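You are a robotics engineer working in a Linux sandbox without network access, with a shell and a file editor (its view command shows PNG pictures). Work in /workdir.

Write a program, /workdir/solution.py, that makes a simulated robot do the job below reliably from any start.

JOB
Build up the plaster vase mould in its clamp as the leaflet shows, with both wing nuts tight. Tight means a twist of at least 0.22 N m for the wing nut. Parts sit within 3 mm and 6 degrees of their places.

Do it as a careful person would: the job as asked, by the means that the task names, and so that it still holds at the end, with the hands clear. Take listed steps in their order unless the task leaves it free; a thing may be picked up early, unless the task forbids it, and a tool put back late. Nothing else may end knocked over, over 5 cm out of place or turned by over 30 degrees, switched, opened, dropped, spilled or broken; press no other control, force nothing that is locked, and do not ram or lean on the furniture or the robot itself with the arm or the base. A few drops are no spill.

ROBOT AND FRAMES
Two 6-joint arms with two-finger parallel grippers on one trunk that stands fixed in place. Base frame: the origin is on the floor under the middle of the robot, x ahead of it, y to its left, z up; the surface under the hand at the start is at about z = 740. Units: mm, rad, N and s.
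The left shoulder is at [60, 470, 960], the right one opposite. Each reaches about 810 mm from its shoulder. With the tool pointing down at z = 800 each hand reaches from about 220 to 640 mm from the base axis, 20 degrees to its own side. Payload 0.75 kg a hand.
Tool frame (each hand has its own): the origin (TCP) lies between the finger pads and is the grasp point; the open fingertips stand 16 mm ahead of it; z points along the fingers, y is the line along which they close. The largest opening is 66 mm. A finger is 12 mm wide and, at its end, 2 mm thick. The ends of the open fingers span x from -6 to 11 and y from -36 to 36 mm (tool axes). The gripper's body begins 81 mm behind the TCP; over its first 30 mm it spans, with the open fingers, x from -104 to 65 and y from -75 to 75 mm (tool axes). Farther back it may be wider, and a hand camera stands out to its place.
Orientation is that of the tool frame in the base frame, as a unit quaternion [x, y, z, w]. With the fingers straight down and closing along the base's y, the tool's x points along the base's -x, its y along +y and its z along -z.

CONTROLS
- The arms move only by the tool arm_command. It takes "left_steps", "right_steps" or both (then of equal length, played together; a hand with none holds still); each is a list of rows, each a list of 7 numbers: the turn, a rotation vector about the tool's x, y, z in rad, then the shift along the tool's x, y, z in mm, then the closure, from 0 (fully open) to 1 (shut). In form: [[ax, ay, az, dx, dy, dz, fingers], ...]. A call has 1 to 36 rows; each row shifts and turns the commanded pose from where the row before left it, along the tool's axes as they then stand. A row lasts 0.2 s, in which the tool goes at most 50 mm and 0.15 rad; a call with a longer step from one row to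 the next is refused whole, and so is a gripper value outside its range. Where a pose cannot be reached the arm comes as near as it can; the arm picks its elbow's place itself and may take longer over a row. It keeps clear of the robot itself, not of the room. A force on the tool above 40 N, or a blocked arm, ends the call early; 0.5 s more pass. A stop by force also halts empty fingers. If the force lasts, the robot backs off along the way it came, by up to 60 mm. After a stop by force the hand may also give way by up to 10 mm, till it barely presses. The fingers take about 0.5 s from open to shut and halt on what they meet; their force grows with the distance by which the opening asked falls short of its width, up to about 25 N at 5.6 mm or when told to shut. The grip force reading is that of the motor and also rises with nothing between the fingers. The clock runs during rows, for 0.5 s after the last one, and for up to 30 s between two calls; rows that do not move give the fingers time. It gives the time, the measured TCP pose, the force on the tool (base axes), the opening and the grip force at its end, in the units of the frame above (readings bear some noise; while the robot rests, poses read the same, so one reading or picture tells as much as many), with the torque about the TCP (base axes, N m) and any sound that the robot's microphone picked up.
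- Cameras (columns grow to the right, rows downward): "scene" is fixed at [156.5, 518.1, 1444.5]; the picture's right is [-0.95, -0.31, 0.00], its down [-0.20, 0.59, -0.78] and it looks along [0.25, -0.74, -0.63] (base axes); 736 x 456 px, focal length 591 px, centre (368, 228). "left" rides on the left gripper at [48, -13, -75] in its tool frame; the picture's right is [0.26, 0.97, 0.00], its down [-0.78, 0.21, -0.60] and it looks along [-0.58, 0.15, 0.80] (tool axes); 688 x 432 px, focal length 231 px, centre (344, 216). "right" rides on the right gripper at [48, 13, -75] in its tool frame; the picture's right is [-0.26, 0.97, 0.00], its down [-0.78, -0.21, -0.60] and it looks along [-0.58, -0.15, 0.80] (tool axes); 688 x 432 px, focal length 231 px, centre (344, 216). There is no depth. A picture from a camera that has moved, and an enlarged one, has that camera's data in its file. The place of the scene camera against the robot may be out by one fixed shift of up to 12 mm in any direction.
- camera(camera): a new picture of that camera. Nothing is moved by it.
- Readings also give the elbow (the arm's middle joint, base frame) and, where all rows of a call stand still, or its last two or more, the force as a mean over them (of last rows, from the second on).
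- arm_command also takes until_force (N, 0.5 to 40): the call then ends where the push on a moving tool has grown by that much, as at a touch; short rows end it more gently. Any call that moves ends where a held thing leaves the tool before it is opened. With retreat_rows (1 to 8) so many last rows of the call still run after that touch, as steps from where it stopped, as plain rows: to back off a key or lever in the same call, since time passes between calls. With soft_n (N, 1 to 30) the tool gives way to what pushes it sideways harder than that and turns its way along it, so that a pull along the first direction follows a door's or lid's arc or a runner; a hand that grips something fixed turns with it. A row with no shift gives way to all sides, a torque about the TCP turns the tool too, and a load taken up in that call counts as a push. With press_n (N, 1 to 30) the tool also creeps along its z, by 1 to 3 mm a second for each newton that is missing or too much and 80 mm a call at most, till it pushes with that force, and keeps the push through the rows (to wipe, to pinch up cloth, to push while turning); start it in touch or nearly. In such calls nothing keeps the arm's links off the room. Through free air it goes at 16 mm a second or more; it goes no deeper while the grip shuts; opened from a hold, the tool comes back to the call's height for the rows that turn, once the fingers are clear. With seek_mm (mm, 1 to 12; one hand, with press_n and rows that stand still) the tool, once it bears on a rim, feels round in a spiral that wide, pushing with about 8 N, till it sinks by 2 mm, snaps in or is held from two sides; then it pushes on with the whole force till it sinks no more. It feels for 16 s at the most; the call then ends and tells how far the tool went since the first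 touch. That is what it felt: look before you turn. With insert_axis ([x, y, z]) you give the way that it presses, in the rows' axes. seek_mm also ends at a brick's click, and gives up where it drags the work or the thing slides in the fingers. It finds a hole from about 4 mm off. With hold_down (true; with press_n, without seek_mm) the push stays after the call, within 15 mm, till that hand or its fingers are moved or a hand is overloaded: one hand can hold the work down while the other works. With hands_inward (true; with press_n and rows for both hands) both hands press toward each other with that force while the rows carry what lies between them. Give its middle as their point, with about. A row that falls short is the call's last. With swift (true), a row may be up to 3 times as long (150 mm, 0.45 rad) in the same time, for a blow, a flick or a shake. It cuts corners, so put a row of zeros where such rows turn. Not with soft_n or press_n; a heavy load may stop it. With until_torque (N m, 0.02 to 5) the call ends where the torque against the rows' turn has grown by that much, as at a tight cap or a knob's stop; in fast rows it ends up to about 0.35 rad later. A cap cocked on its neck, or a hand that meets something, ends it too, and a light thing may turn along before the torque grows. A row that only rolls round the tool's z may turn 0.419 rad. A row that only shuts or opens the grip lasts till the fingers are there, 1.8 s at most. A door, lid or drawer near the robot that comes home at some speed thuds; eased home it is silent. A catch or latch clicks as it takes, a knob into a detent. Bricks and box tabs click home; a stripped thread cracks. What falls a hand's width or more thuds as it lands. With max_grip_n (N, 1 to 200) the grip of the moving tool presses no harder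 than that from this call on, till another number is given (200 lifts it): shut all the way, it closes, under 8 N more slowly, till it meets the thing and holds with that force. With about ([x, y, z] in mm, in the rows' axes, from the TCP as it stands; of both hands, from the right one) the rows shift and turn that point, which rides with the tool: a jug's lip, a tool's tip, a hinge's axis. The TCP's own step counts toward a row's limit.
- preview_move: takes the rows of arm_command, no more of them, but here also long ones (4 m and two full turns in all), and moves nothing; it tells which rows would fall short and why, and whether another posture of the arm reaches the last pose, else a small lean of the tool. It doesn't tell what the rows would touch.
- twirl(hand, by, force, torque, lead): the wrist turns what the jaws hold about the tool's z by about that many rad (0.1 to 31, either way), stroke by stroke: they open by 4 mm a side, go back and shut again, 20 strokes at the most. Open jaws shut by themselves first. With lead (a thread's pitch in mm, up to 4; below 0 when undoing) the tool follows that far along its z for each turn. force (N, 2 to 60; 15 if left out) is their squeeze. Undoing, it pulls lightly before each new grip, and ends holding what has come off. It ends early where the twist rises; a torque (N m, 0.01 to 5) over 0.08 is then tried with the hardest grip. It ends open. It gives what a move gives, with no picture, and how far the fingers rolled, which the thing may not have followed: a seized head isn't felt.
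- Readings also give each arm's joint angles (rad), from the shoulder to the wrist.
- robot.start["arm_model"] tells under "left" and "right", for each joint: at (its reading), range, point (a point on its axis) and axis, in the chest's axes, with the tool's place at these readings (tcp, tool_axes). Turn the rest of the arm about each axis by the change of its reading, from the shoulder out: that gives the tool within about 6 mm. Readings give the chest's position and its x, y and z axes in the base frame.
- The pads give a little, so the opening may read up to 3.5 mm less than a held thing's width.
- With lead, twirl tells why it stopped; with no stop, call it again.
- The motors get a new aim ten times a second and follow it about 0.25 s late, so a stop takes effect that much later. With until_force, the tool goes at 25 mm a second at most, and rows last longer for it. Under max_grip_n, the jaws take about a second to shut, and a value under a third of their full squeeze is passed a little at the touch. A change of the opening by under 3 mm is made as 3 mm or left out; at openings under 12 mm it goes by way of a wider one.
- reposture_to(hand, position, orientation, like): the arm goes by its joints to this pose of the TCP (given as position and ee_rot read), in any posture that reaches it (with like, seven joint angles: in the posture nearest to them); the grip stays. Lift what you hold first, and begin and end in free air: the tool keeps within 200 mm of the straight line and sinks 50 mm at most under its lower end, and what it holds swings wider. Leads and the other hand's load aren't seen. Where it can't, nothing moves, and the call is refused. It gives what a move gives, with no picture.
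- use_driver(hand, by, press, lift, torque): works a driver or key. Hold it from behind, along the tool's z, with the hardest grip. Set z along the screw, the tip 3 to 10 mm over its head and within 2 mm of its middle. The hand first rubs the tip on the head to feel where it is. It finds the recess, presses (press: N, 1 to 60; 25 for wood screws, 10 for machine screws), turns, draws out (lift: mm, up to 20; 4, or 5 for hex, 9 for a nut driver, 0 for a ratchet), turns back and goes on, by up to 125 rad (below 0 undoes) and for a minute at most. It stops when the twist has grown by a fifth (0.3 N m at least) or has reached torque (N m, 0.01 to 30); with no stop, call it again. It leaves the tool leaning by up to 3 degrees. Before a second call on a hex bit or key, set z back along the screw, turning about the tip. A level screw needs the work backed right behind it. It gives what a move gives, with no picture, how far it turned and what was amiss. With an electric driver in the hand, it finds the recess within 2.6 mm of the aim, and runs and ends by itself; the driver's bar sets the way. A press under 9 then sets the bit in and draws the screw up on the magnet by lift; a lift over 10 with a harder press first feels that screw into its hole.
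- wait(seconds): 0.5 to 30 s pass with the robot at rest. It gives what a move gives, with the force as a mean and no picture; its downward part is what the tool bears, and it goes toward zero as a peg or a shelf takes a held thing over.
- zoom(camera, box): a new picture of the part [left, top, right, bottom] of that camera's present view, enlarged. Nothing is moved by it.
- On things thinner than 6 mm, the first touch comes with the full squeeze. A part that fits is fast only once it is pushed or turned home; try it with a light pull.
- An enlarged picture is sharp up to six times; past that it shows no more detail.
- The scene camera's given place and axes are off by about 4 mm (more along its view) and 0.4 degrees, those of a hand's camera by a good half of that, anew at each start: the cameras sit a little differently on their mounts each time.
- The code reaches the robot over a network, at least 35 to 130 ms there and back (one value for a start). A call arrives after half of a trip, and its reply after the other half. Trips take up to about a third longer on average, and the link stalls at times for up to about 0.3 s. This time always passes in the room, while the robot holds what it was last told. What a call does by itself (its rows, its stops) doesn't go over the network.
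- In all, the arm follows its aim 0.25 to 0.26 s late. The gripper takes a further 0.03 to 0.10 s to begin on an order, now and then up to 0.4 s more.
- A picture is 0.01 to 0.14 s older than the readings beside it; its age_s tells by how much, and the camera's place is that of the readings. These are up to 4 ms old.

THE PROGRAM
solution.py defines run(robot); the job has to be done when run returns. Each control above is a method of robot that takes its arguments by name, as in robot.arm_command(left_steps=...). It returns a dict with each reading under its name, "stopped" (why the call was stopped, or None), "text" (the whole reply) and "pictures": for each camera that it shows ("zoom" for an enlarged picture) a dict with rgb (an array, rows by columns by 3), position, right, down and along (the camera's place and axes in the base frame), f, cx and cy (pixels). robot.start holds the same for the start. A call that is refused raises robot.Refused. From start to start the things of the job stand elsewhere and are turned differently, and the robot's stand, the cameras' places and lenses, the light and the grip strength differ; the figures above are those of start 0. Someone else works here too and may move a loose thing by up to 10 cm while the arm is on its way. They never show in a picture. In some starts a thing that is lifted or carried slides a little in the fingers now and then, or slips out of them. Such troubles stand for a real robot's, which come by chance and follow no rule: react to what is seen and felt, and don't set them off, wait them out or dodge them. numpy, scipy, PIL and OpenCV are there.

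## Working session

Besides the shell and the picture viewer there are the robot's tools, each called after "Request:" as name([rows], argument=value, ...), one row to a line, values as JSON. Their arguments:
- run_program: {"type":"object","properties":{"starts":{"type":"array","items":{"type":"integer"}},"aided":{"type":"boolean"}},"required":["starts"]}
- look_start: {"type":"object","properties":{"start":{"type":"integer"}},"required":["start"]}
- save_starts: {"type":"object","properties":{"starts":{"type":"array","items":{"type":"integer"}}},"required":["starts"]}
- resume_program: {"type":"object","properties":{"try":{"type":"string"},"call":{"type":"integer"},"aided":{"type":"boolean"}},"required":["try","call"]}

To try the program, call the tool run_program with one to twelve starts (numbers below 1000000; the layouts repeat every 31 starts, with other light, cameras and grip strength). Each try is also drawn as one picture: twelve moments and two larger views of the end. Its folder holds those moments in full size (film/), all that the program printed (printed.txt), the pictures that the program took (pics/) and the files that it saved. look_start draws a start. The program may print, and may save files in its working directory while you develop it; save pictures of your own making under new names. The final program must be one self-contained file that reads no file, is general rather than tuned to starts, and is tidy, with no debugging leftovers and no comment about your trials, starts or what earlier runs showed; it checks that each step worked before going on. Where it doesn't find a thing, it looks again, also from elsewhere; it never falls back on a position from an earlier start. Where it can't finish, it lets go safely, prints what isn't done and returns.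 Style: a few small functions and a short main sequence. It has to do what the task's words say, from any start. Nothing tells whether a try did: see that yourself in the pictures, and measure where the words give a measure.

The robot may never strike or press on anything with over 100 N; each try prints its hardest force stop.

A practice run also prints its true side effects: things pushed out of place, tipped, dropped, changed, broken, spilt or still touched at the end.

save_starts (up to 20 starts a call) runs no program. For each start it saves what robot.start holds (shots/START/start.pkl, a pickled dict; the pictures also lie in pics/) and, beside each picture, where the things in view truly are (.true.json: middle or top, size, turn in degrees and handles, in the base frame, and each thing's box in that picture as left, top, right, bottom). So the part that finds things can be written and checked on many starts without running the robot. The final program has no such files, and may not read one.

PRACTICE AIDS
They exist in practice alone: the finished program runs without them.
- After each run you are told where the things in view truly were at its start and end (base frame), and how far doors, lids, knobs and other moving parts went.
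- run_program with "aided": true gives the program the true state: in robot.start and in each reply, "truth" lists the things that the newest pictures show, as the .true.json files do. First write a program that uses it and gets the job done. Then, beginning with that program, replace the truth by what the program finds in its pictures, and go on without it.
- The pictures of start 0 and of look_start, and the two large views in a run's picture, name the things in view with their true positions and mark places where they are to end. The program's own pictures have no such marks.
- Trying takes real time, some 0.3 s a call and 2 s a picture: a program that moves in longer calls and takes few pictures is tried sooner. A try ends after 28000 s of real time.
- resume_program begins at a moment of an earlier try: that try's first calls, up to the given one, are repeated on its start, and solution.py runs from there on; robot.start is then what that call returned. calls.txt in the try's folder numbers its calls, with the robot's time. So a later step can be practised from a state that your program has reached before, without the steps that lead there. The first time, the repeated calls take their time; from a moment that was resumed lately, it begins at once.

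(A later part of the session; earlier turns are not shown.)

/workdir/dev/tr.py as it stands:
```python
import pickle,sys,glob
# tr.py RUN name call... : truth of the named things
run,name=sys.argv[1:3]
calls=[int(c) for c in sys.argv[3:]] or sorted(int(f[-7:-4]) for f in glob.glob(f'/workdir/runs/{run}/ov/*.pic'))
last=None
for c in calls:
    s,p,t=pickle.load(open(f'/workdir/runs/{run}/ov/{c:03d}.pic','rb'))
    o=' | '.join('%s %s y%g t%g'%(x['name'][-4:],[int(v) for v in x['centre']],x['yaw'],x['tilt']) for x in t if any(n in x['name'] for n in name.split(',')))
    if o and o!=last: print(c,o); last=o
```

View /tmp/a.png

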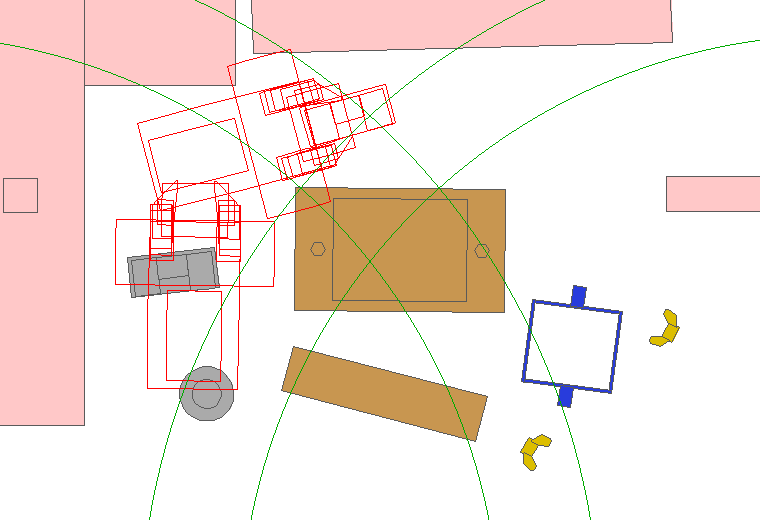

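```bash
cd /workdir && export OMP_NUM_THREADS=1 OPENBLAS_NUM_THREADS=1; for r in 48:613:975 44:655:928; do IFS=: read s a b <<<$r; echo == $s; awk -v a=$a -v b=$b '$1>=a && $1<=b' runs/034_start$s/log.txt | grep "fork_post\|fork_pose\|  roll\|SCREW\|BRING" | awk '/fork_pose/{n++; if(n%3) next} {print}' | cut -c1-100 | awk '/fork_pose/{printf "\n%s", $0; next} /roll/{printf " | %s>%s t%s", $3,$5,$9; next} {print}'; done
```

```text
== 48
613 SCREW  t2821
613   fork_post right 21
 | 3.57>2.84 t0.08 | -0.31>2.54 t0.05
621   fork_pose [  82.    -0.2  160.    -1.1   -0.8 -157. ] | 3.90>2.84 t0.08 | -0.31>2.55 t-0.00
633   fork_pose [ 82.2   0.  158.6  -0.3   0.8  25.9] | 3.81>2.83 t0.13 | -0.32>2.53 t-0.04 | 3.86>2.84 t0.16 | -0.31>2.54 t0.00
648   fork_pose [ 82.2   0.1 158.   -0.1   0.7  22.9] | 4.00>2.84 t0.02 | -0.31>2.55 t-0.04
662   fork_pose [  82.     0.3  157.    -1.    -0.2 -166.3] | 3.60>2.85 t0.09 | -0.30>2.56 t-0.02 | 3.75>2.85 t0.08 | -0.30>2.55 t-0.06
677   fork_pose [  82.1    0.2  156.2   -1.    -0.2 -157.2] | 3.78>2.85 t-0.00 | -0.30>2.56 t0.02
689   fork_pose [ 81.7   0.4 155.4   0.2   0.9  14.3] | 3.62>2.85 t0.03 | -0.30>2.56 t-0.02 | 3.80>2.85 t0.01 | -0.30>2.55 t0.03
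709   fork_pose [ 81.7   0.4 154.7   0.2   0.9  21.6] | 3.70>2.85 t0.04 | -0.30>2.55 t0.02
724   fork_pose [  81.7    0.3  153.4   -1.3    0.3 -158.9] | 3.73>2.14 t0.02 | 0.04>2.17 t0.16 | 0.04>2.20 t0.17 | 0.04>2.23 t0.32 | 0.04>2.27 t0.36 | 0.04>2.32 t0.23 | 0.04>2.36 t0.14 | 0.04>2.41 t0.14 | 0.04>2.45 t0.12 | 0.04>2.49 t0.15 | 0.04>2.53 t0.14 | 0.04>2.57 t0.09 | 0.04>2.61 t0.05 | 0.04>2.65 t0.08 | 0.04>2.69 t0.08 | 0.04>2.74 t0.06 | 0.04>2.77 t0.08 | 0.04>2.81 t0.10 | 0.04>2.85 t0.10 | 0.04>2.89 t0.14 | 0.04>2.92 t0.15 | 0.04>2.97 t0.09 | -0.32>2.66 t-0.01 | 4.10>-0.84 t0.04 | 0.04>-0.82 t0.08 | 0.04>-0.79 t0.26 | 0.04>-0.76 t0.40 | 0.04>-0.72 t0.37 | 0.04>-0.66 t0.04 | 0.04>-0.62 t0.05 | 0.04>-0.58 t0.08 | 0.04>-0.54 t0.06 | 0.04>-0.50 t0.11 | 0.04>-0.46 t0.14 | 0.04>-0.42 t0.13 | 0.04>-0.37 t0.02 | 0.04>-0.33 t0.05 | 0.04>-0.30 t0.02 | 0.04>-0.25 t-0.01 | 0.04>-0.21 t-0.01 | 0.04>-0.17 t0.02 | 0.04>-0.13 t0.03 | 0.04>-0.10 t0.03 | 0.04>-0.06 t0.02 | 0.04>-0.01 t0.02 | 0.04>0.02 t0.03 | 0.04>0.06 t0.06 | 0.04>0.11 t0.03 | 0.04>0.15 t-0.01 | 0.04>0.18 t0.06 | 0.04>0.23 t0.06 | 0.04>0.27 t0.04 | 0.04>0.31 t0.04 | 0.04>0.35 t0.02 | 0.04>0.39 t0.03 | 0.04>0.43 t0.10 | 0.04>0.46 t0.09 | 0.04>0.50 t0.06 | 0.04>0.55 t0.03 | 0.04>0.59 t0.01 | 0.04>0.62 t0.02 | 0.04>0.67 t-0.02 | 0.04>0.70 t0.02 | 0.04>0.75 t0.01 | 0.04>0.79 t0.00 | 0.04>0.83 t0.04 | 0.04>0.86 t0.02 | 0.04>0.91 t0.01 | 0.04>0.94 t-0.00 | 0.04>0.98 t0.03 | 0.04>1.03 t-0.02 | 0.04>1.07 t0.04 | 0.04>1.11 t-0.01 | 0.04>1.15 t0.01 | 0.04>1.19 t-0.01 | 0.04>1.22 t0.02 | 0.04>1.27 t0.01 | 0.04>1.31 t0.00 | 0.04>1.35 t-0.02 | 0.04>1.39 t0.08 | 0.04>1.42 t0.05 | 0.04>1.47 t0.03 | 0.04>1.51 t0.02 | 0.04>1.55 t0.02 | 0.04>1.59 t0.01 | 0.04>1.63 t-0.01 | 0.04>1.67 t0.03 | 0.04>1.71 t0.01 | 0.04>1.75 t0.03 | 0.04>1.78 t-0.01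 | 0.04>1.83 t0.02 | 0.04>1.87 t0.01 | 0.04>1.91 t0.00 | 0.04>1.95 t0.06 | 0.04>1.99 t0.02 | 0.04>2.03 t0.04 | 0.04>2.07 t0.01 | 0.04>2.11 t0.01 | 0.04>2.14 t-0.01 | 0.04>2.19 t-0.02 | 0.04>2.22 t0.03 | 0.04>2.27 t0.01 | 0.04>2.30 t0.04 | 0.04>2.35 t0.01 | 0.04>2.38 t0.06 | 0.04>2.43 t0.01 | 0.04>2.47 t-0.00 | 0.04>2.51 t0.04 | 0.04>2.55 t0.04 | 0.04>2.58 t-0.01 | 0.04>2.63 t-0.01 | 0.04>2.66 t0.05 | 0.04>2.70 t0.00 | 0.04>2.75 t-0.00 | 0.04>2.78 t0.04 | 0.04>2.83 t0.01 | 0.04>2.86 t0.03 | 0.04>2.90 t0.07 | 0.04>2.94 t0.03 | -0.31>2.64 t-0.00
856   fork_pose [  81.7    0.4  153.    -1.1   -0.5 -163.1] | 4.26>-0.70 t-0.01 | 0.04>-0.68 t0.14 | 0.04>-0.66 t0.38 | 0.04>-0.60 t0.10 | 0.04>-0.57 t0.21 | 0.04>-0.52 t0.05 | 0.04>-0.48 t0.01 | 0.04>-0.43 t-0.00 | 0.04>-0.39 t0.01 | 0.04>-0.35 t0.01 | 0.04>-0.31 t0.02 | 0.04>-0.27 t0.01 | 0.04>-0.23 t0.02 | 0.04>-0.19 t0.00 | 0.04>-0.15 t0.00 | 0.04>-0.11 t0.01 | 0.04>-0.07 t0.03 | 0.04>-0.04 t0.03 | 0.04>-0.00 t0.05 | 0.04>0.04 t0.01 | 0.04>0.08 t0.05 | 0.04>0.12 t0.03 | 0.04>0.16 t-0.00 | 0.04>0.21 t-0.07 | 0.04>0.25 t0.01 | 0.04>0.29 t0.01 | 0.04>0.33 t-0.02 | 0.04>0.37 t0.03 | 0.04>0.41 t0.02 | 0.04>0.45 t0.04 | 0.04>0.49 t0.03 | 0.04>0.53 t0.03 | 0.04>0.57 t0.00 | 0.04>0.60 t0.03 | 0.04>0.65 t-0.01 | 0.04>0.69 t-0.00 | 0.04>0.72 t-0.02 | 0.04>0.77 t-0.01 | 0.04>0.81 t0.00 | 0.04>0.84 t0.01 | 0.04>0.88 t-0.01 | 0.04>0.92 t0.03 | 0.04>0.97 t-0.00 | 0.04>1.01 t-0.01 | 0.04>1.05 t0.01 | 0.04>1.09 t0.02 | 0.04>1.13 t0.00 | 0.04>1.17 t-0.03 | 0.04>1.20 t-0.01 | 0.04>1.25 t-0.03 | 0.04>1.28 t-0.00 | 0.04>1.32 t0.06 | 0.04>1.37 t-0.01 | 0.04>1.40 t0.03 | 0.04>1.44 t0.02 | 0.04>1.49 t0.04 | 0.04>1.53 t-0.01 | 0.04>1.56 t-0.00 | 0.04>1.60 t0.01 | 0.04>1.64 t-0.00 | 0.04>1.69 t-0.02 | 0.04>1.73 t0.04 | 0.04>1.77 t0.05 | 0.04>1.81 t0.04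 | 0.04>1.84 t0.03 | 0.04>1.89 t0.01 | 0.04>1.93 t0.02 | 0.04>1.97 t0.02 | 0.04>2.00 t0.04 | 0.04>2.04 t0.06 | 0.04>2.09 t-0.00 | 0.04>2.13 t0.03 | 0.04>2.16 t0.04 | 0.04>2.20 t0.04 | 0.04>2.24 t0.05 | 0.04>2.28 t-0.01 | 0.04>2.32 t0.02 | 0.04>2.36 t0.02 | 0.04>2.41 t0.02 | 0.04>2.45 t0.03 | 0.04>2.49 t0.04 | 0.04>2.53 t-0.00 | 0.04>2.57 t0.03 | 0.04>2.60 t0.01 | 0.04>2.64 t0.00 | 0.04>2.69 t0.03 | 0.04>2.73 t0.02 | 0.04>2.76 t0.03 | 0.04>2.80 t0.00 | 0.04>2.84 t-0.00 | 0.04>2.88 t0.04 | 0.04>2.93 t0.03 | 0.04>2.96 t0.03 | -0.31>2.66 t-0.04
963   fork_pose [ 82.2   0.2 152.3  -0.3   0.4  50.1] | 4.22>-0.74 t0.02 | 0.04>-0.71 t0.18 | 0.04>-0.69 t0.37 | 0.04>-0.66 t0.50 | -0.34>-0.95 t-0.05975 BRING wing nut t3517
== 44
655 SCREW  t2943
655   fork_post left 10
 | 2.81>2.84 t0.03 | -0.31>2.54 t-0.01
662   fork_pose [ 81.6  -0.2 158.9  -0.1  -1.  111.8] | 3.58>2.84 t0.08 | -0.31>2.55 t-0.02
673   fork_pose [ 81.8   0.1 159.    0.4   0.2 -72.1] | 3.66>2.84 t0.03 | -0.31>2.54 t-0.02 | 3.59>2.84 t0.02 | -0.31>2.54 t-0.01
686   fork_pose [ 81.8   0.2 158.5   0.2   0.2 -67.5] | 3.61>2.84 t0.07 | -0.31>2.54 t-0.02
700   fork_pose [ 81.7   0.3 157.7   0.7  -0.3 111.3] | 3.73>2.84 t0.00 | -0.31>2.53 t-0.03 | 3.57>2.83 t0.03 | -0.32>2.52 t-0.01
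714   fork_pose [ 81.7   0.6 157.4   0.6  -0.4 112.9] | 3.63>2.83 t0.06 | -0.32>2.53 t0.01
725   fork_pose [ 81.7   0.7 156.5  -0.1   0.1 -75.3] | 3.61>2.84 t0.03 | -0.31>2.55 t-0.01 | 3.66>2.84 t0.10 | -0.31>2.54 t0.01
742   fork_pose [ 81.7   0.8 156.1  -0.4   0.1 -67.3] | 3.89>2.84 t0.07 | -0.31>2.54 t0.03
753   fork_pose [ 81.6   0.7 154.7   0.3   0.2 107.1] | 3.65>2.83 t0.07 | -0.32>2.53 t0.00 | 3.81>0.10 t0.00 | 0.04>0.13 t0.10 | 0.04>0.16 t0.15 | 0.04>0.21 t0.15 | 0.04>0.24 t0.17 | 0.04>0.28 t0.19 | 0.04>0.32 t0.24 | 0.04>0.35 t0.26 | 0.04>0.39 t0.27 | 0.04>0.44 t0.27 | 0.04>0.48 t0.30 | 0.04>0.52 t0.33 | 0.04>0.56 t0.36 | 0.04>0.59 t0.37 | 0.04>0.63 t0.36 | 0.04>0.68 t0.29 | 0.04>0.72 t0.29 | 0.04>0.75 t0.32 | 0.04>0.79 t0.26 | 0.04>0.84 t0.30 | 0.04>0.87 t0.33 | 0.04>0.92 t0.29 | 0.04>0.96 t0.28 | 0.04>0.99 t0.29 | 0.04>1.04 t0.28 | 0.04>1.08 t0.25 | 0.04>1.12 t0.25 | 0.04>1.16 t0.19 | 0.04>1.20 t0.20 | 0.04>1.24 t0.20 | 0.04>1.28 t0.21 | 0.04>1.32 t0.24 | 0.04>1.36 t0.23 | 0.04>1.41 t0.17 | 0.04>1.44 t0.24 | 0.04>1.48 t0.20 | 0.04>1.52 t0.23 | 0.04>1.55 t0.25 | 0.04>1.60 t0.24 | 0.04>1.64 t0.18 | 0.04>1.68 t0.20 | 0.04>1.72 t0.20 | 0.04>1.76 t0.19 | 0.04>1.79 t0.21 | 0.04>1.84 t0.21 | 0.04>1.87 t0.29 | 0.04>1.92 t0.19 | 0.04>1.96 t0.23 | 0.04>1.99 t0.24 | 0.04>2.03 t0.30 | 0.04>2.07 t0.26 | 0.04>2.12 t0.16 | 0.04>2.16 t0.21 | 0.04>2.20 t0.21 | 0.04>2.24 t0.18 | 0.04>2.28 t0.08 | 0.04>2.32 t0.12 | 0.04>2.36 t0.10 | 0.04>2.40 t0.10 | 0.04>2.44 t0.16 | 0.04>2.48 t0.20 | 0.04>2.52 t0.20 | 0.04>2.56 t0.20 | 0.04>2.60 t0.21 | 0.04>2.64 t0.27 | 0.04>2.68 t0.27 | 0.04>2.71 t0.31 | 0.04>2.75 t0.29 | 0.04>2.80 t0.28 | 0.04>2.83 t0.29 | 0.04>2.88 t0.25 | 0.04>2.92 t0.27 | 0.04>2.95 t0.28 | -0.33>2.64 t0.01
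840   fork_pose [ 81.7   0.5 153.9   0.6   0.  106.1] | 3.38>0.48 t-0.02 | 0.04>0.50 t0.10 | 0.04>0.54 t0.10 | 0.04>0.58 t0.13 | 0.04>0.62 t0.14 | 0.04>0.65 t0.16 | 0.04>0.69 t0.19 | 0.04>0.73 t0.20 | 0.04>0.78 t0.14 | 0.04>0.82 t0.20 | 0.04>0.86 t0.23 | 0.04>0.90 t0.17 | 0.04>0.94 t0.18 | 0.04>0.98 t0.16 | 0.04>1.02 t0.17 | 0.04>1.05 t0.20 | 0.04>1.10 t0.22 | 0.04>1.13 t0.21 | 0.04>1.17 t0.19 | 0.04>1.21 t0.17 | 0.04>1.25 t0.23 | 0.04>1.29 t0.23 | 0.04>1.34 t0.23 | 0.04>1.38 t0.17 | 0.04>1.41 t0.15 | 0.04>1.45 t0.16 | 0.04>1.50 t0.15 | 0.04>1.54 t0.17 | 0.04>1.58 t0.23 | 0.04>1.62 t0.20 | 0.04>1.66 t0.19 | 0.04>1.69 t0.26 | 0.04>1.73 t0.25 | 0.04>1.77 t0.19 | 0.04>1.81 t0.24 | 0.04>1.85 t0.26 | 0.04>1.89 t0.23 | 0.04>1.93 t0.17 | 0.04>1.98 t0.15 | 0.04>2.01 t0.24 | 0.04>2.05 t0.20 | 0.04>2.09 t0.17 | 0.04>2.14 t0.15 | 0.04>2.18 t0.08 | 0.04>2.22 t0.11 | 0.04>2.25 t0.17 | 0.04>2.29 t0.19 | 0.04>2.34 t0.18 | 0.04>2.37 t0.16 | 0.04>2.41 t0.20 | 0.04>2.45 t0.15 | 0.04>2.49 t0.19 | 0.04>2.53 t0.24 | 0.04>2.57 t0.20 | 0.04>2.61 t0.26 | 0.04>2.66 t0.23 | 0.04>2.69 t0.27 | 0.04>2.73 t0.27 | 0.04>2.77 t0.26 | 0.04>2.81 t0.29 | 0.04>2.85 t0.29 | 0.04>2.89 t0.28 | 0.04>2.92 t0.30 | -0.34>2.61 t0.02
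914   fork_pose [ 81.7   0.2 153.2   0.6   0.  -90.3] | 3.34>0.22 t0.03 | 0.04>0.25 t0.16 | 0.04>0.29 t0.18 | 0.04>0.33 t0.21 | 0.04>0.36 t0.26 | 0.04>0.40 t0.34 | 0.04>0.43 t0.33 | 0.04>0.47 t0.38 | 0.04>0.51 t0.41 | -0.34>0.21 t0.02928 BRING wing nut t3543
```

```bash
cd /workdir && awk '$1>=670 && $1<=700' runs/034_start34/log.txt | grep -v "SAVED" | cut -c1-150;  echo; awk '$1>=503 && $1<=530' runs/034_start32/log.txt | grep -v "SAVED" | cut -c1-150; python3 dev/tr.py 034_start32 "wing" | awk '$1>=503 && $1<=530'
```

```text
670   move touch miss [-0.6 -0.3 -2.6 -0.1  0.4 -0.1] F [-8.  -8.3 -0.3]
672   trim True [0.4 0.9 0.8 0.6 0.1 0.4]
673   roll 4.02 -> 2.83 aim 2.85 twist 0.11 F [2.1 6.  5.7]
674   roll -0.32 -> 2.53 aim 2.53 twist -0.03 F [-0.2  3.2  6.7]
676   move  miss [-1.4  0.4  0.8  0.2  0.1  0.1] F [ 9.  10.3  0.1]
676   fork_pose [  80.9    0.6  154.7   -1.9   -1.1 -160.9]
678   travel [ 0.3 -0.8 -3.1 -0.2 -0.1  0.4]
679 look r ba94 wi64 cl100 dtool [ 0.4  0.  -0.1 -0.  -0.1 -0. ] 
679   fork_pose [  81.1    0.4  154.3   -1.3   -1.  -146.3]
680   move touch miss [ 0.4  0.9 -7.5 -0.1  0.6 -0.1] F [ -7.8 -10.3   5.1]
682   trim False [-0.4  0.3 -6.9 -0.2  0.4 -0.1]
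683 STOPPED arm_command stopped in row 6 (right hand): the force on the tool passed its limit at 40 N (the readings are from after the stop); the comm
683   roll 4.02 -> -0.67 aim -0.67 twist -0.00 F [-2.6 -2.5  3.8]
684   roll 0.04 -> -0.64 aim -0.63 twist 0.08 F [3.2 2.5 7.2]
685   roll 0.04 -> -0.60 aim -0.59 twist 0.05 F [3.7 3.4 6.1]
686   roll 0.04 -> -0.56 aim -0.55 twist -0.00 F [-2.6 -3.1  0.8]
687   roll 0.04 -> -0.52 aim -0.51 twist -0.01 F [-5.3 -5.8 -1.4]
688   roll 0.04 -> -0.47 aim -0.47 twist -0.00 F [4.4 4.1 2.3]
689   roll 0.04 -> -0.44 aim -0.43 twist -0.02 F [-0.1 -0.2  0.5]
690   roll 0.04 -> -0.40 aim -0.39 twist 0.01 F [-1.6 -1.2  0.4]
691   roll 0.04 -> -0.36 aim -0.35 twist 0.03 F [3.6 4.  2.1]
692   roll 0.04 -> -0.32 aim -0.31 twist 0.01 F [-3.2 -3.4  0.3]
693   roll 0.04 -> -0.28 aim -0.27 twist 0.03 F [-1.6 -1.4  0.4]
694   roll 0.04 -> -0.24 aim -0.23 twist 0.03 F [-3.3 -3.2 -0.2]
695   roll 0.04 -> -0.20 aim -0.19 twist 0.02 F [-3.6 -3.4 -1.9]
696   roll 0.04 -> -0.16 aim -0.15 twist 0.03 F [-3.4 -3.4 -0.4]
697   roll 0.04 -> -0.12 aim -0.11 twist 0.07 F [-3.3 -3.8 -0.9]
698   roll 0.04 -> -0.08 aim -0.07 twist 0.03 F [-3.6 -2.1 -0.5]
699   roll 0.04 -> -0.04 aim -0.03 twist 0.02 F [2.7 2.4 0.8]
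700   roll 0.04 -> 0.00 aim 0.01 twist 0.04 F [-3.5 -4.5 -0.4]

503 look r wi95 ba99 ba98 mo91 fo74 cl94 dtool [ 0.1 -0.6  0.  -0.   0.1  0. ] 
503 BRING wing nut t2430
503   plan left air give w11 lean 45 t2446
503 PICK left wing nut w11 lean 6 tw give at [252.2 153.7   8.1  32.6 108.2 108.4] t2446
505   travel [ 2.1  1.7 -6.2 -1.3  1.4 -0. ]
507   travel [-2.3 -0.8  4.1 -1.   0.1 -0. ]
508 look l wi90 cl95 dtool [-1.1  0.2  2.4 -0.9 -1.5  0.2] 
509   move  miss [-1.1 -0.6  1.8 -0.5 -0.2  0.1] F [ 1.7 -0.8  3.5]
510 look l wi94 cl91 dtool [ 0.2 -0.2 -0.4 -0.  -0.1 -0. ] 
511   move  miss [-0.3 -1.1  0.4 -0.4 -0.  -0.1] F [ 0.9 -1.1  3. ]
511   trim True [-0.3 -1.1  0.4 -0.4 -0.  -0.1]
512   move  miss [-0.2  0.7  0.  -0.1 -0.   0. ] F [-0.3 -1.3  2.7]
513   grip 0 -> 10.8 23.8N [329.3 170.6 761.3]
514   move  miss [ 1.2 -0.6  1.4  0.1 -0.2 -0.3] F [-0.7  0.3 -4.8]
515 look l wi96 cl81 dtool [ 0.   0.1  0.1 -0.1 -0.   0.1] dheld[ 0.9 -1.  -0.8 -0.1  1.8  3.3]
515   check_hold 2.6 [251.8 155.2  35.2  34.4 109.6 111.9]
515   pick in hand vs plan [ 0.5 -1.  -0.2 -0.   1.8  3.4]
515   plan left air give w11 lean 45 t2503
515 CARRY  t2503
517 look l wi96 ba100 ba94 cl97 dtool [ 0.2  0.5  0.4 -0.2  0.1 -0.1] dheld[-0.4  0.2 -0.1 -0.7 -0.2 -0.8]
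517   check_hold 0.9 [ 81.3 170.  198.5  34.7 -34.8 -85.4]
517   plan right table final w38 lean 8 t2545
517 PICK right wing nut w38 lean 36 tw final at [ 81.3 170.  198.5  34.7 -34.8 -85.4] t2545
519   travel [ 3.9 -1.6  6.2  0.9  0.2 -0.2]
520 look r wi56 ba99 mo100 cl96 dtool [-0.2  0.2 -0.2  0.1 -0.  -0.1] 
520 TROUBLE the wing nut is not where it was
520   plan right table final w38 lean 8 t2584
520 PICK right wing nut w38 lean 36 tw final at [ 84.4 168.7 203.5  35.2 -35.  -85.4] t2584
521   travel [ 1.3 -0.5  1.3  0.7 -0.  -0.3]
522 look r wi!44 ba100 cl97 dtool [ 0.4  0.8 -0.1 -0.1  0.  -0. ] 
522 TROUBLE the wing nut is not where it was
522   plan right table final w38 lean 8 t2614
522 PICK right wing nut w38 lean 37 tw final at [ 83.2 169.3 205.9  35.5 -35.7 -85.3] t2614
523   travel [-0.3 -0.   0.5 -0.3 -0.2  0. ]
524 look r wi54 ba100 cl98 dtool [ 0.6  0.1 -0.4  0.  -0.  -0. ] 
524 TROUBLE the wing nut is not where it was
524   plan right table final w38 lean 8 t2646
524 PICK right wing nut w38 lean 38 tw final at [ 86.5 169.7 206.   34.5 -38.3 -85.3] t2646
525   travel [ 0.5 -0.6  0.1  0.1  0.2 -0.1]
526 look r wi64 ba100 cl97 dtool [ 0.2  0.8 -0.2 -0.1  0.1 -0. ] 
527   move  miss [ 1.5  0.   0.2  0.2 -0.1 -0.1] F [0.7 0.  3.2]
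528 look r wi63 ba99 cl95 dtool [-0.3 -0.5  0.3  0.1 -0.   0. ] 
529   move  miss [-1.6 -1.2 -2.7 -0.3  0.2  0.2] F [-0.1 -0.5  3.2]
530   trim True [ 0.4  0.3  0.   0.5 -0.1 -0.2]
503  nut [490, -162, 903] y74 t0 |  nut [328, 177, 748] y-124 t90
515  nut [490, -162, 903] y74 t0 |  nut [327, 178, 777] y-121 t90
517  nut [490, -162, 903] y74 t0 |  nut [319, -4, 948] y-5 t45
520  nut [490, -162, 903] y74 t0 |  nut [321, -5, 954] y-5 t44
522  nut [490, -162, 903] y74 t0 |  nut [321, -5, 956] y-6 t44
524  nut [490, -162, 903] y74 t0 |  nut [321, -5, 958] y-6 t44
526  nut [490, -162, 903] y74 t0 |  nut [321, -5, 959] y-6 t44
```

```bash
cd /workdir && export OMP_NUM_THREADS=1 OPENBLAS_NUM_THREADS=1; python3 dev/tr.py 034_start44 "wing,clamp bar" | awk '$1>=540'; awk '$1>=753 && $1<=950' runs/034_start44/log.txt | awk '/roll 0.04/{n++; if(n%8) next} {print}' | grep -v travel | cut -c1-110
```

```text
540  bar [439, -30, 885] y-90 t0 |  nut [241, -166, 748] y-30 t90 |  nut [440, -112, 904] y-82 t0
551  bar [439, -30, 885] y-90 t0 |  nut [241, -166, 748] y-30 t90 |  nut [440, -112, 904] y107 t0
562  bar [439, -30, 885] y-90 t0 |  nut [241, -166, 748] y-30 t90 |  nut [440, -112, 903] y-71 t0
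575  bar [439, -30, 885] y-90 t0 |  nut [241, -166, 748] y-30 t90 |  nut [440, -112, 903] y161 t0
585  bar [439, -30, 885] y-90 t0 |  nut [239, -168, 778] y-31 t90 |  nut [440, -112, 903] y161 t0
587  bar [439, -30, 885] y-90 t0 |  nut [313, 6, 945] y-180 t44 |  nut [440, -112, 903] y161 t0
590  bar [439, -30, 885] y-90 t0 |  nut [315, 7, 950] y-180 t43 |  nut [440, -112, 903] y161 t0
592  bar [439, -30, 885] y-90 t0 |  nut [315, 7, 951] y-180 t43 |  nut [440, -112, 903] y161 t0
600  bar [439, -30, 885] y-90 t0 |  nut [314, 7, 980] y-180 t43 |  nut [440, -112, 903] y161 t0
602  bar [439, -30, 885] y-90 t0 |  nut [439, 52, 936] y31 t1 |  nut [440, -112, 903] y161 t0
604  bar [439, -30, 885] y-90 t0 |  nut [439, 51, 925] y32 t2 |  nut [440, -112, 903] y161 t0
612  bar [439, -30, 885] y-90 t0 |  nut [440, 54, 920] y31 t3 |  nut [440, -112, 903] y161 t0
618  bar [439, -30, 885] y-90 t0 |  nut [441, 52, 917] y31 t3 |  nut [440, -112, 903] y161 t0
624  bar [439, -30, 885] y-90 t0 |  nut [439, 50, 924] y31 t11 |  nut [440, -112, 903] y161 t0
633  bar [439, -30, 885] y-90 t0 |  nut [439, 51, 919] y30 t1 |  nut [440, -112, 903] y161 t0
640  bar [439, -30, 885] y-90 t0 |  nut [439, 52, 917] y30 t1 |  nut [440, -112, 903] y161 t0
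647  bar [439, -30, 885] y-90 t0 |  nut [440, 51, 915] y30 t3 |  nut [440, -112, 903] y161 t0
655  bar [439, -30, 885] y-90 t0 |  nut [440, 52, 910] y-32 t0 |  nut [440, -112, 903] y161 t0
665  bar [439, -30, 885] y-90 t0 |  nut [440, 52, 909] y-167 t0 |  nut [440, -112, 903] y161 t0
673  bar [439, -30, 885] y-90 t0 |  nut [440, 52, 909] y18 t0 |  nut [440, -112, 903] y161 t0
681  bar [439, -30, 885] y-90 t0 |  nut [440, 52, 908] y-166 t0 |  nut [440, -112, 903] y161 t0
689  bar [439, -30, 885] y-90 t0 |  nut [440, 52, 908] y15 t0 |  nut [440, -112, 903] y161 t0
700  bar [439, -30, 885] y-90 t0 |  nut [440, 52, 907] y-158 t0 |  nut [440, -112, 903] y161 t0
709  bar [439, -30, 885] y-90 t0 |  nut [440, 52, 906] y13 t0 |  nut [440, -112, 903] y161 t0
717  bar [439, -30, 885] y-90 t0 |  nut [440, 52, 906] y-164 t0 |  nut [440, -112, 903] y161 t0
725  bar [439, -30, 885] y-90 t0 |  nut [440, 52, 905] y15 t0 |  nut [440, -112, 903] y161 t0
733  bar [439, -30, 885] y-90 t0 |  nut [440, 52, 904] y-162 t0 |  nut [440, -112, 903] y161 t0
745  bar [439, -30, 885] y-90 t0 |  nut [440, 52, 904] y30 t0 |  nut [440, -112, 903] y161 t0
753  bar [439, -30, 885] y-90 t0 |  nut [440, 52, 903] y-163 t0 |  nut [440, -112, 903] y161 t0
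762  bar [439, -30, 885] y-90 t0 |  nut [440, 52, 903] y26 t0 |  nut [440, -112, 903] y161 t0
843  bar [439, -30, 885] y-90 t0 |  nut [440, 52, 903] y2 t0 |  nut [440, -112, 903] y161 t0
914  bar [439, -30, 885] y-90 t0 |  nut [440, 52, 903] y-1 t0 |  nut [440, -112, 903] y161 t0
928  bar [439, -30, 885] y-90 t0 |  nut [440, 52, 903] y-2 t0 |  nut [440, -112, 903] y161 t0
948  bar [439, -30, 885] y-90 t0 |  nut [440, 52, 903] y-2 t0 |  nut [440, -112, 903] y155 t0
753 look l wi93 ba100 co92 wi98 ba94 mo83 fo75 cl98 dtool [-0.2  0.  -0.   0.  -0.  -0.1] 
753   fork_pose [ 81.6   0.7 154.7   0.3   0.2 107.1]
754   move touch miss [ 0.2  0.3 -1.9  0.2 -0.2 -0.1] F [ 1.6 -0.8  2.2]
755   trim True [-1.3 -1.   0.9 -0.4  0.1  0. ]
756   roll 3.65 -> 2.83 aim 2.85 twist 0.07 F [ 5.4 -4.4  5.4]
757   roll -0.32 -> 2.53 aim 2.53 twist 0.00 F [0.6 1.2 1.5]
759   move  miss [ 1.7 -0.5  3.8 -0.4 -0.3  0. ] F [-0.2 -0.3 -4.3]
759   fork_pose [ 81.6   0.7 154.7  -0.2   0.3 -67. ]
762 look l wi98 ba99 co100 wi97 ba100 mo85 fo76 cl98 dtool [ 0.3  0.2  0.1 -0.  -0.   0.1] 
762   fork_pose [ 81.7   0.5 153.9   0.    0.6 -63.9]
763   move touch miss [-0.9 -0.8 -1.9 -0.1 -0.  -0.2] F [ 2.7 -2.3  3.8]
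764   trim True [-0.   0.5  0.1  0.1 -0.1 -0. ]
765 STOPPED arm_command stopped in row 10 (left hand): the torque grew by the amount asked; the commanded pose
765   roll 3.81 -> 0.10 aim 0.10 twist 0.00 F [-2.6  2.1  0.4]
773   roll 0.04 -> 0.39 aim 0.42 twist 0.27 F [-4.5  6.9  1.9]
781   roll 0.04 -> 0.72 aim 0.74 twist 0.29 F [-6.7 12.3  3.6]
789   roll 0.04 -> 1.04 aim 1.06 twist 0.28 F [-8.5 17.8  1.2]
797   roll 0.04 -> 1.36 aim 1.38 twist 0.23 F [-3.7 17.3  3.8]
805   roll 0.04 -> 1.68 aim 1.70 twist 0.20 F [-0.3 16.3 -1.6]
813   roll 0.04 -> 1.99 aim 2.02 twist 0.24 F [ 2.1 15.5 -3.5]
821   roll 0.04 -> 2.32 aim 2.34 twist 0.12 F [7.3 8.6 0.2]
829   roll 0.04 -> 2.64 aim 2.66 twist 0.27 F [ 6.7 10.5 -1.4]
837   roll 0.04 -> 2.95 aim 2.98 twist 0.28 F [17.6  2.4  2.8]
838   roll -0.33 -> 2.64 aim 2.65 twist 0.01 F [ 3.2 13.7  4.2]
840   move  miss [ 0.6  0.5  1.4  0.4 -0.1 -0.6] F [-0.7  0.7 -5.2]
840   fork_pose [ 81.7   0.5 153.9   0.6   0.  106.1]
843 look l wi94 ba99 co96 wi94 ba97 mo84 fo94 cl98 dtool [-0.2 -0.1 -0.1 -0.   0.   0.1] 
843   fork_pose [ 81.7   0.4 153.3   0.3  -0.3  91.9]
844   move touch miss [-2.  -0.4 -2.9  0.1  0.3  0. ] F [ 2.5 -2.   3.2]
845   trim True [ 0.9 -0.   1.   0.  -0.5 -0.1]
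846 STOPPED arm_command stopped in row 10 (left hand): the torque grew by the amount asked; the commanded pose
846   roll 3.38 -> 0.48 aim 0.48 twist -0.02 F [-2.3  2.8 -0.5]
854   roll 0.04 -> 0.78 aim 0.80 twist 0.14 F [-1.3  4.3  6.1]
862   roll 0.04 -> 1.10 aim 1.12 twist 0.22 F [-3.8 12.4  2.8]
870   roll 0.04 -> 1.41 aim 1.44 twist 0.15 F [ 1.8 10.5  4. ]
878   roll 0.04 -> 1.73 aim 1.76 twist 0.25 F [6.5 9.8 2. ]
886   roll 0.04 -> 2.05 aim 2.08 twist 0.20 F [9.2 6.6 2.3]
894   roll 0.04 -> 2.37 aim 2.40 twist 0.16 F [ 1.8 11.8 -1.2]
902   roll 0.04 -> 2.69 aim 2.72 twist 0.27 F [ 7.1  9.7 -1.6]
909   roll -0.34 -> 2.61 aim 2.62 twist 0.02 F [5.6 8.7 8.7]
911   move  miss [ 0.7 -0.4  2.9 -0.4 -0.2 -0.4] F [-0.6 -0.2 -4.5]
911   fork_pose [ 81.7   0.4 153.3   0.3   0.3 -72.3]
914 look l wi96 ba100 co100 wi97 ba94 mo81 fo85 cl98 dtool [-0.1 -0.   0.1  0.  -0.  -0.1] 
914   fork_pose [ 81.7   0.2 153.2   0.6   0.  -90.3]
915   move touch miss [-0.6  0.2  0.6  0.2 -0.2 -0.1] F [ 0.6 -0.1  2.6]
915   trim True [-0.6  0.2  0.6  0.2 -0.2 -0.1]
916 STOPPED arm_command stopped in row 7 (left hand): the torque grew by the amount asked; the commanded pose 
916   roll 3.34 -> 0.22 aim 0.22 twist 0.03 F [-0.7 -0.4  0.8]
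918   roll 0.04 -> 0.29 aim 0.30 twist 0.18 F [-1.3  1.   4. ]
925   roll -0.34 -> 0.21 aim 0.21 twist 0.02 F [-2.9  4.1 -0.3]
927   move  miss [ 1.4 -0.6  4.5 -0.9 -0.9  0.3] F [-0.9 -0.9 -5. ]
928 look l wi100 ba97 ba98 mo89 fo100 cl86 dtool [-0.6 -0.2 -0.5 -0.  -0.1  0.1] 
928 SAVED 928
928 BRING wing nut t3543
930 look l wi94 ba97 wi94 mo100 cl93 dtool [ 0.   0.1  0.1 -0.   0.   0. ] 
930   inspect wing nut [ -82.3   -0.1  152.1   -0.1    0.4 -109.2] [0.3 6.9 0.3 0. ] s0.95
930   sits wing nut True [0.3 6.9 0.3 0. ]
930 SAVED 930
930 SCREW  t3550
930   fork_post right 0
932   fork_pose [ -82.3   -0.1  152.1   -0.1    0.4 -109.2]
935 look r wi96 ba90 ba97 mo96 fo97 cl88 dtool [-3.8 -1.5  2.8  0.3 -0.4 -0.3] 
935   fork_pose [ -82.2   -0.   152.     0.2    0.3 -108.8]
936   move touch miss [ 0.8 -0.7  5.5  0.5 -0.5  0.1] F [ 4.9  3.2 12.9]
939   trim True [ 0.3  0.2  0.8  0.3  0.2 -0.4]
940 STOPPED arm_command stopped in row 8 (right hand): the torque grew by the amount asked; the commanded pose
940   roll 4.73 -> -1.18 aim -1.18 twist -0.02 F [-1.9 -2.5 -0.6]
942   roll 0.04 -> -1.12 aim -1.10 twist 0.10 F [3.7 3.8 1.7]
945   roll -0.34 -> -1.36 aim -1.37 twist 0.02 F [-2.8 -2.4 -0.7]
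947   move  miss [-0.1  1.  -5.4 -0.3  0.4 -0.5] F [-0.5 -0.6 -5.4]
948 look r wi97 ba94 ba100 mo97 mo100 cl92 dtool [-0.1 -0.1 -0.1 -0.   0.1  0. ] 
948 DONE
950 END t3603
```

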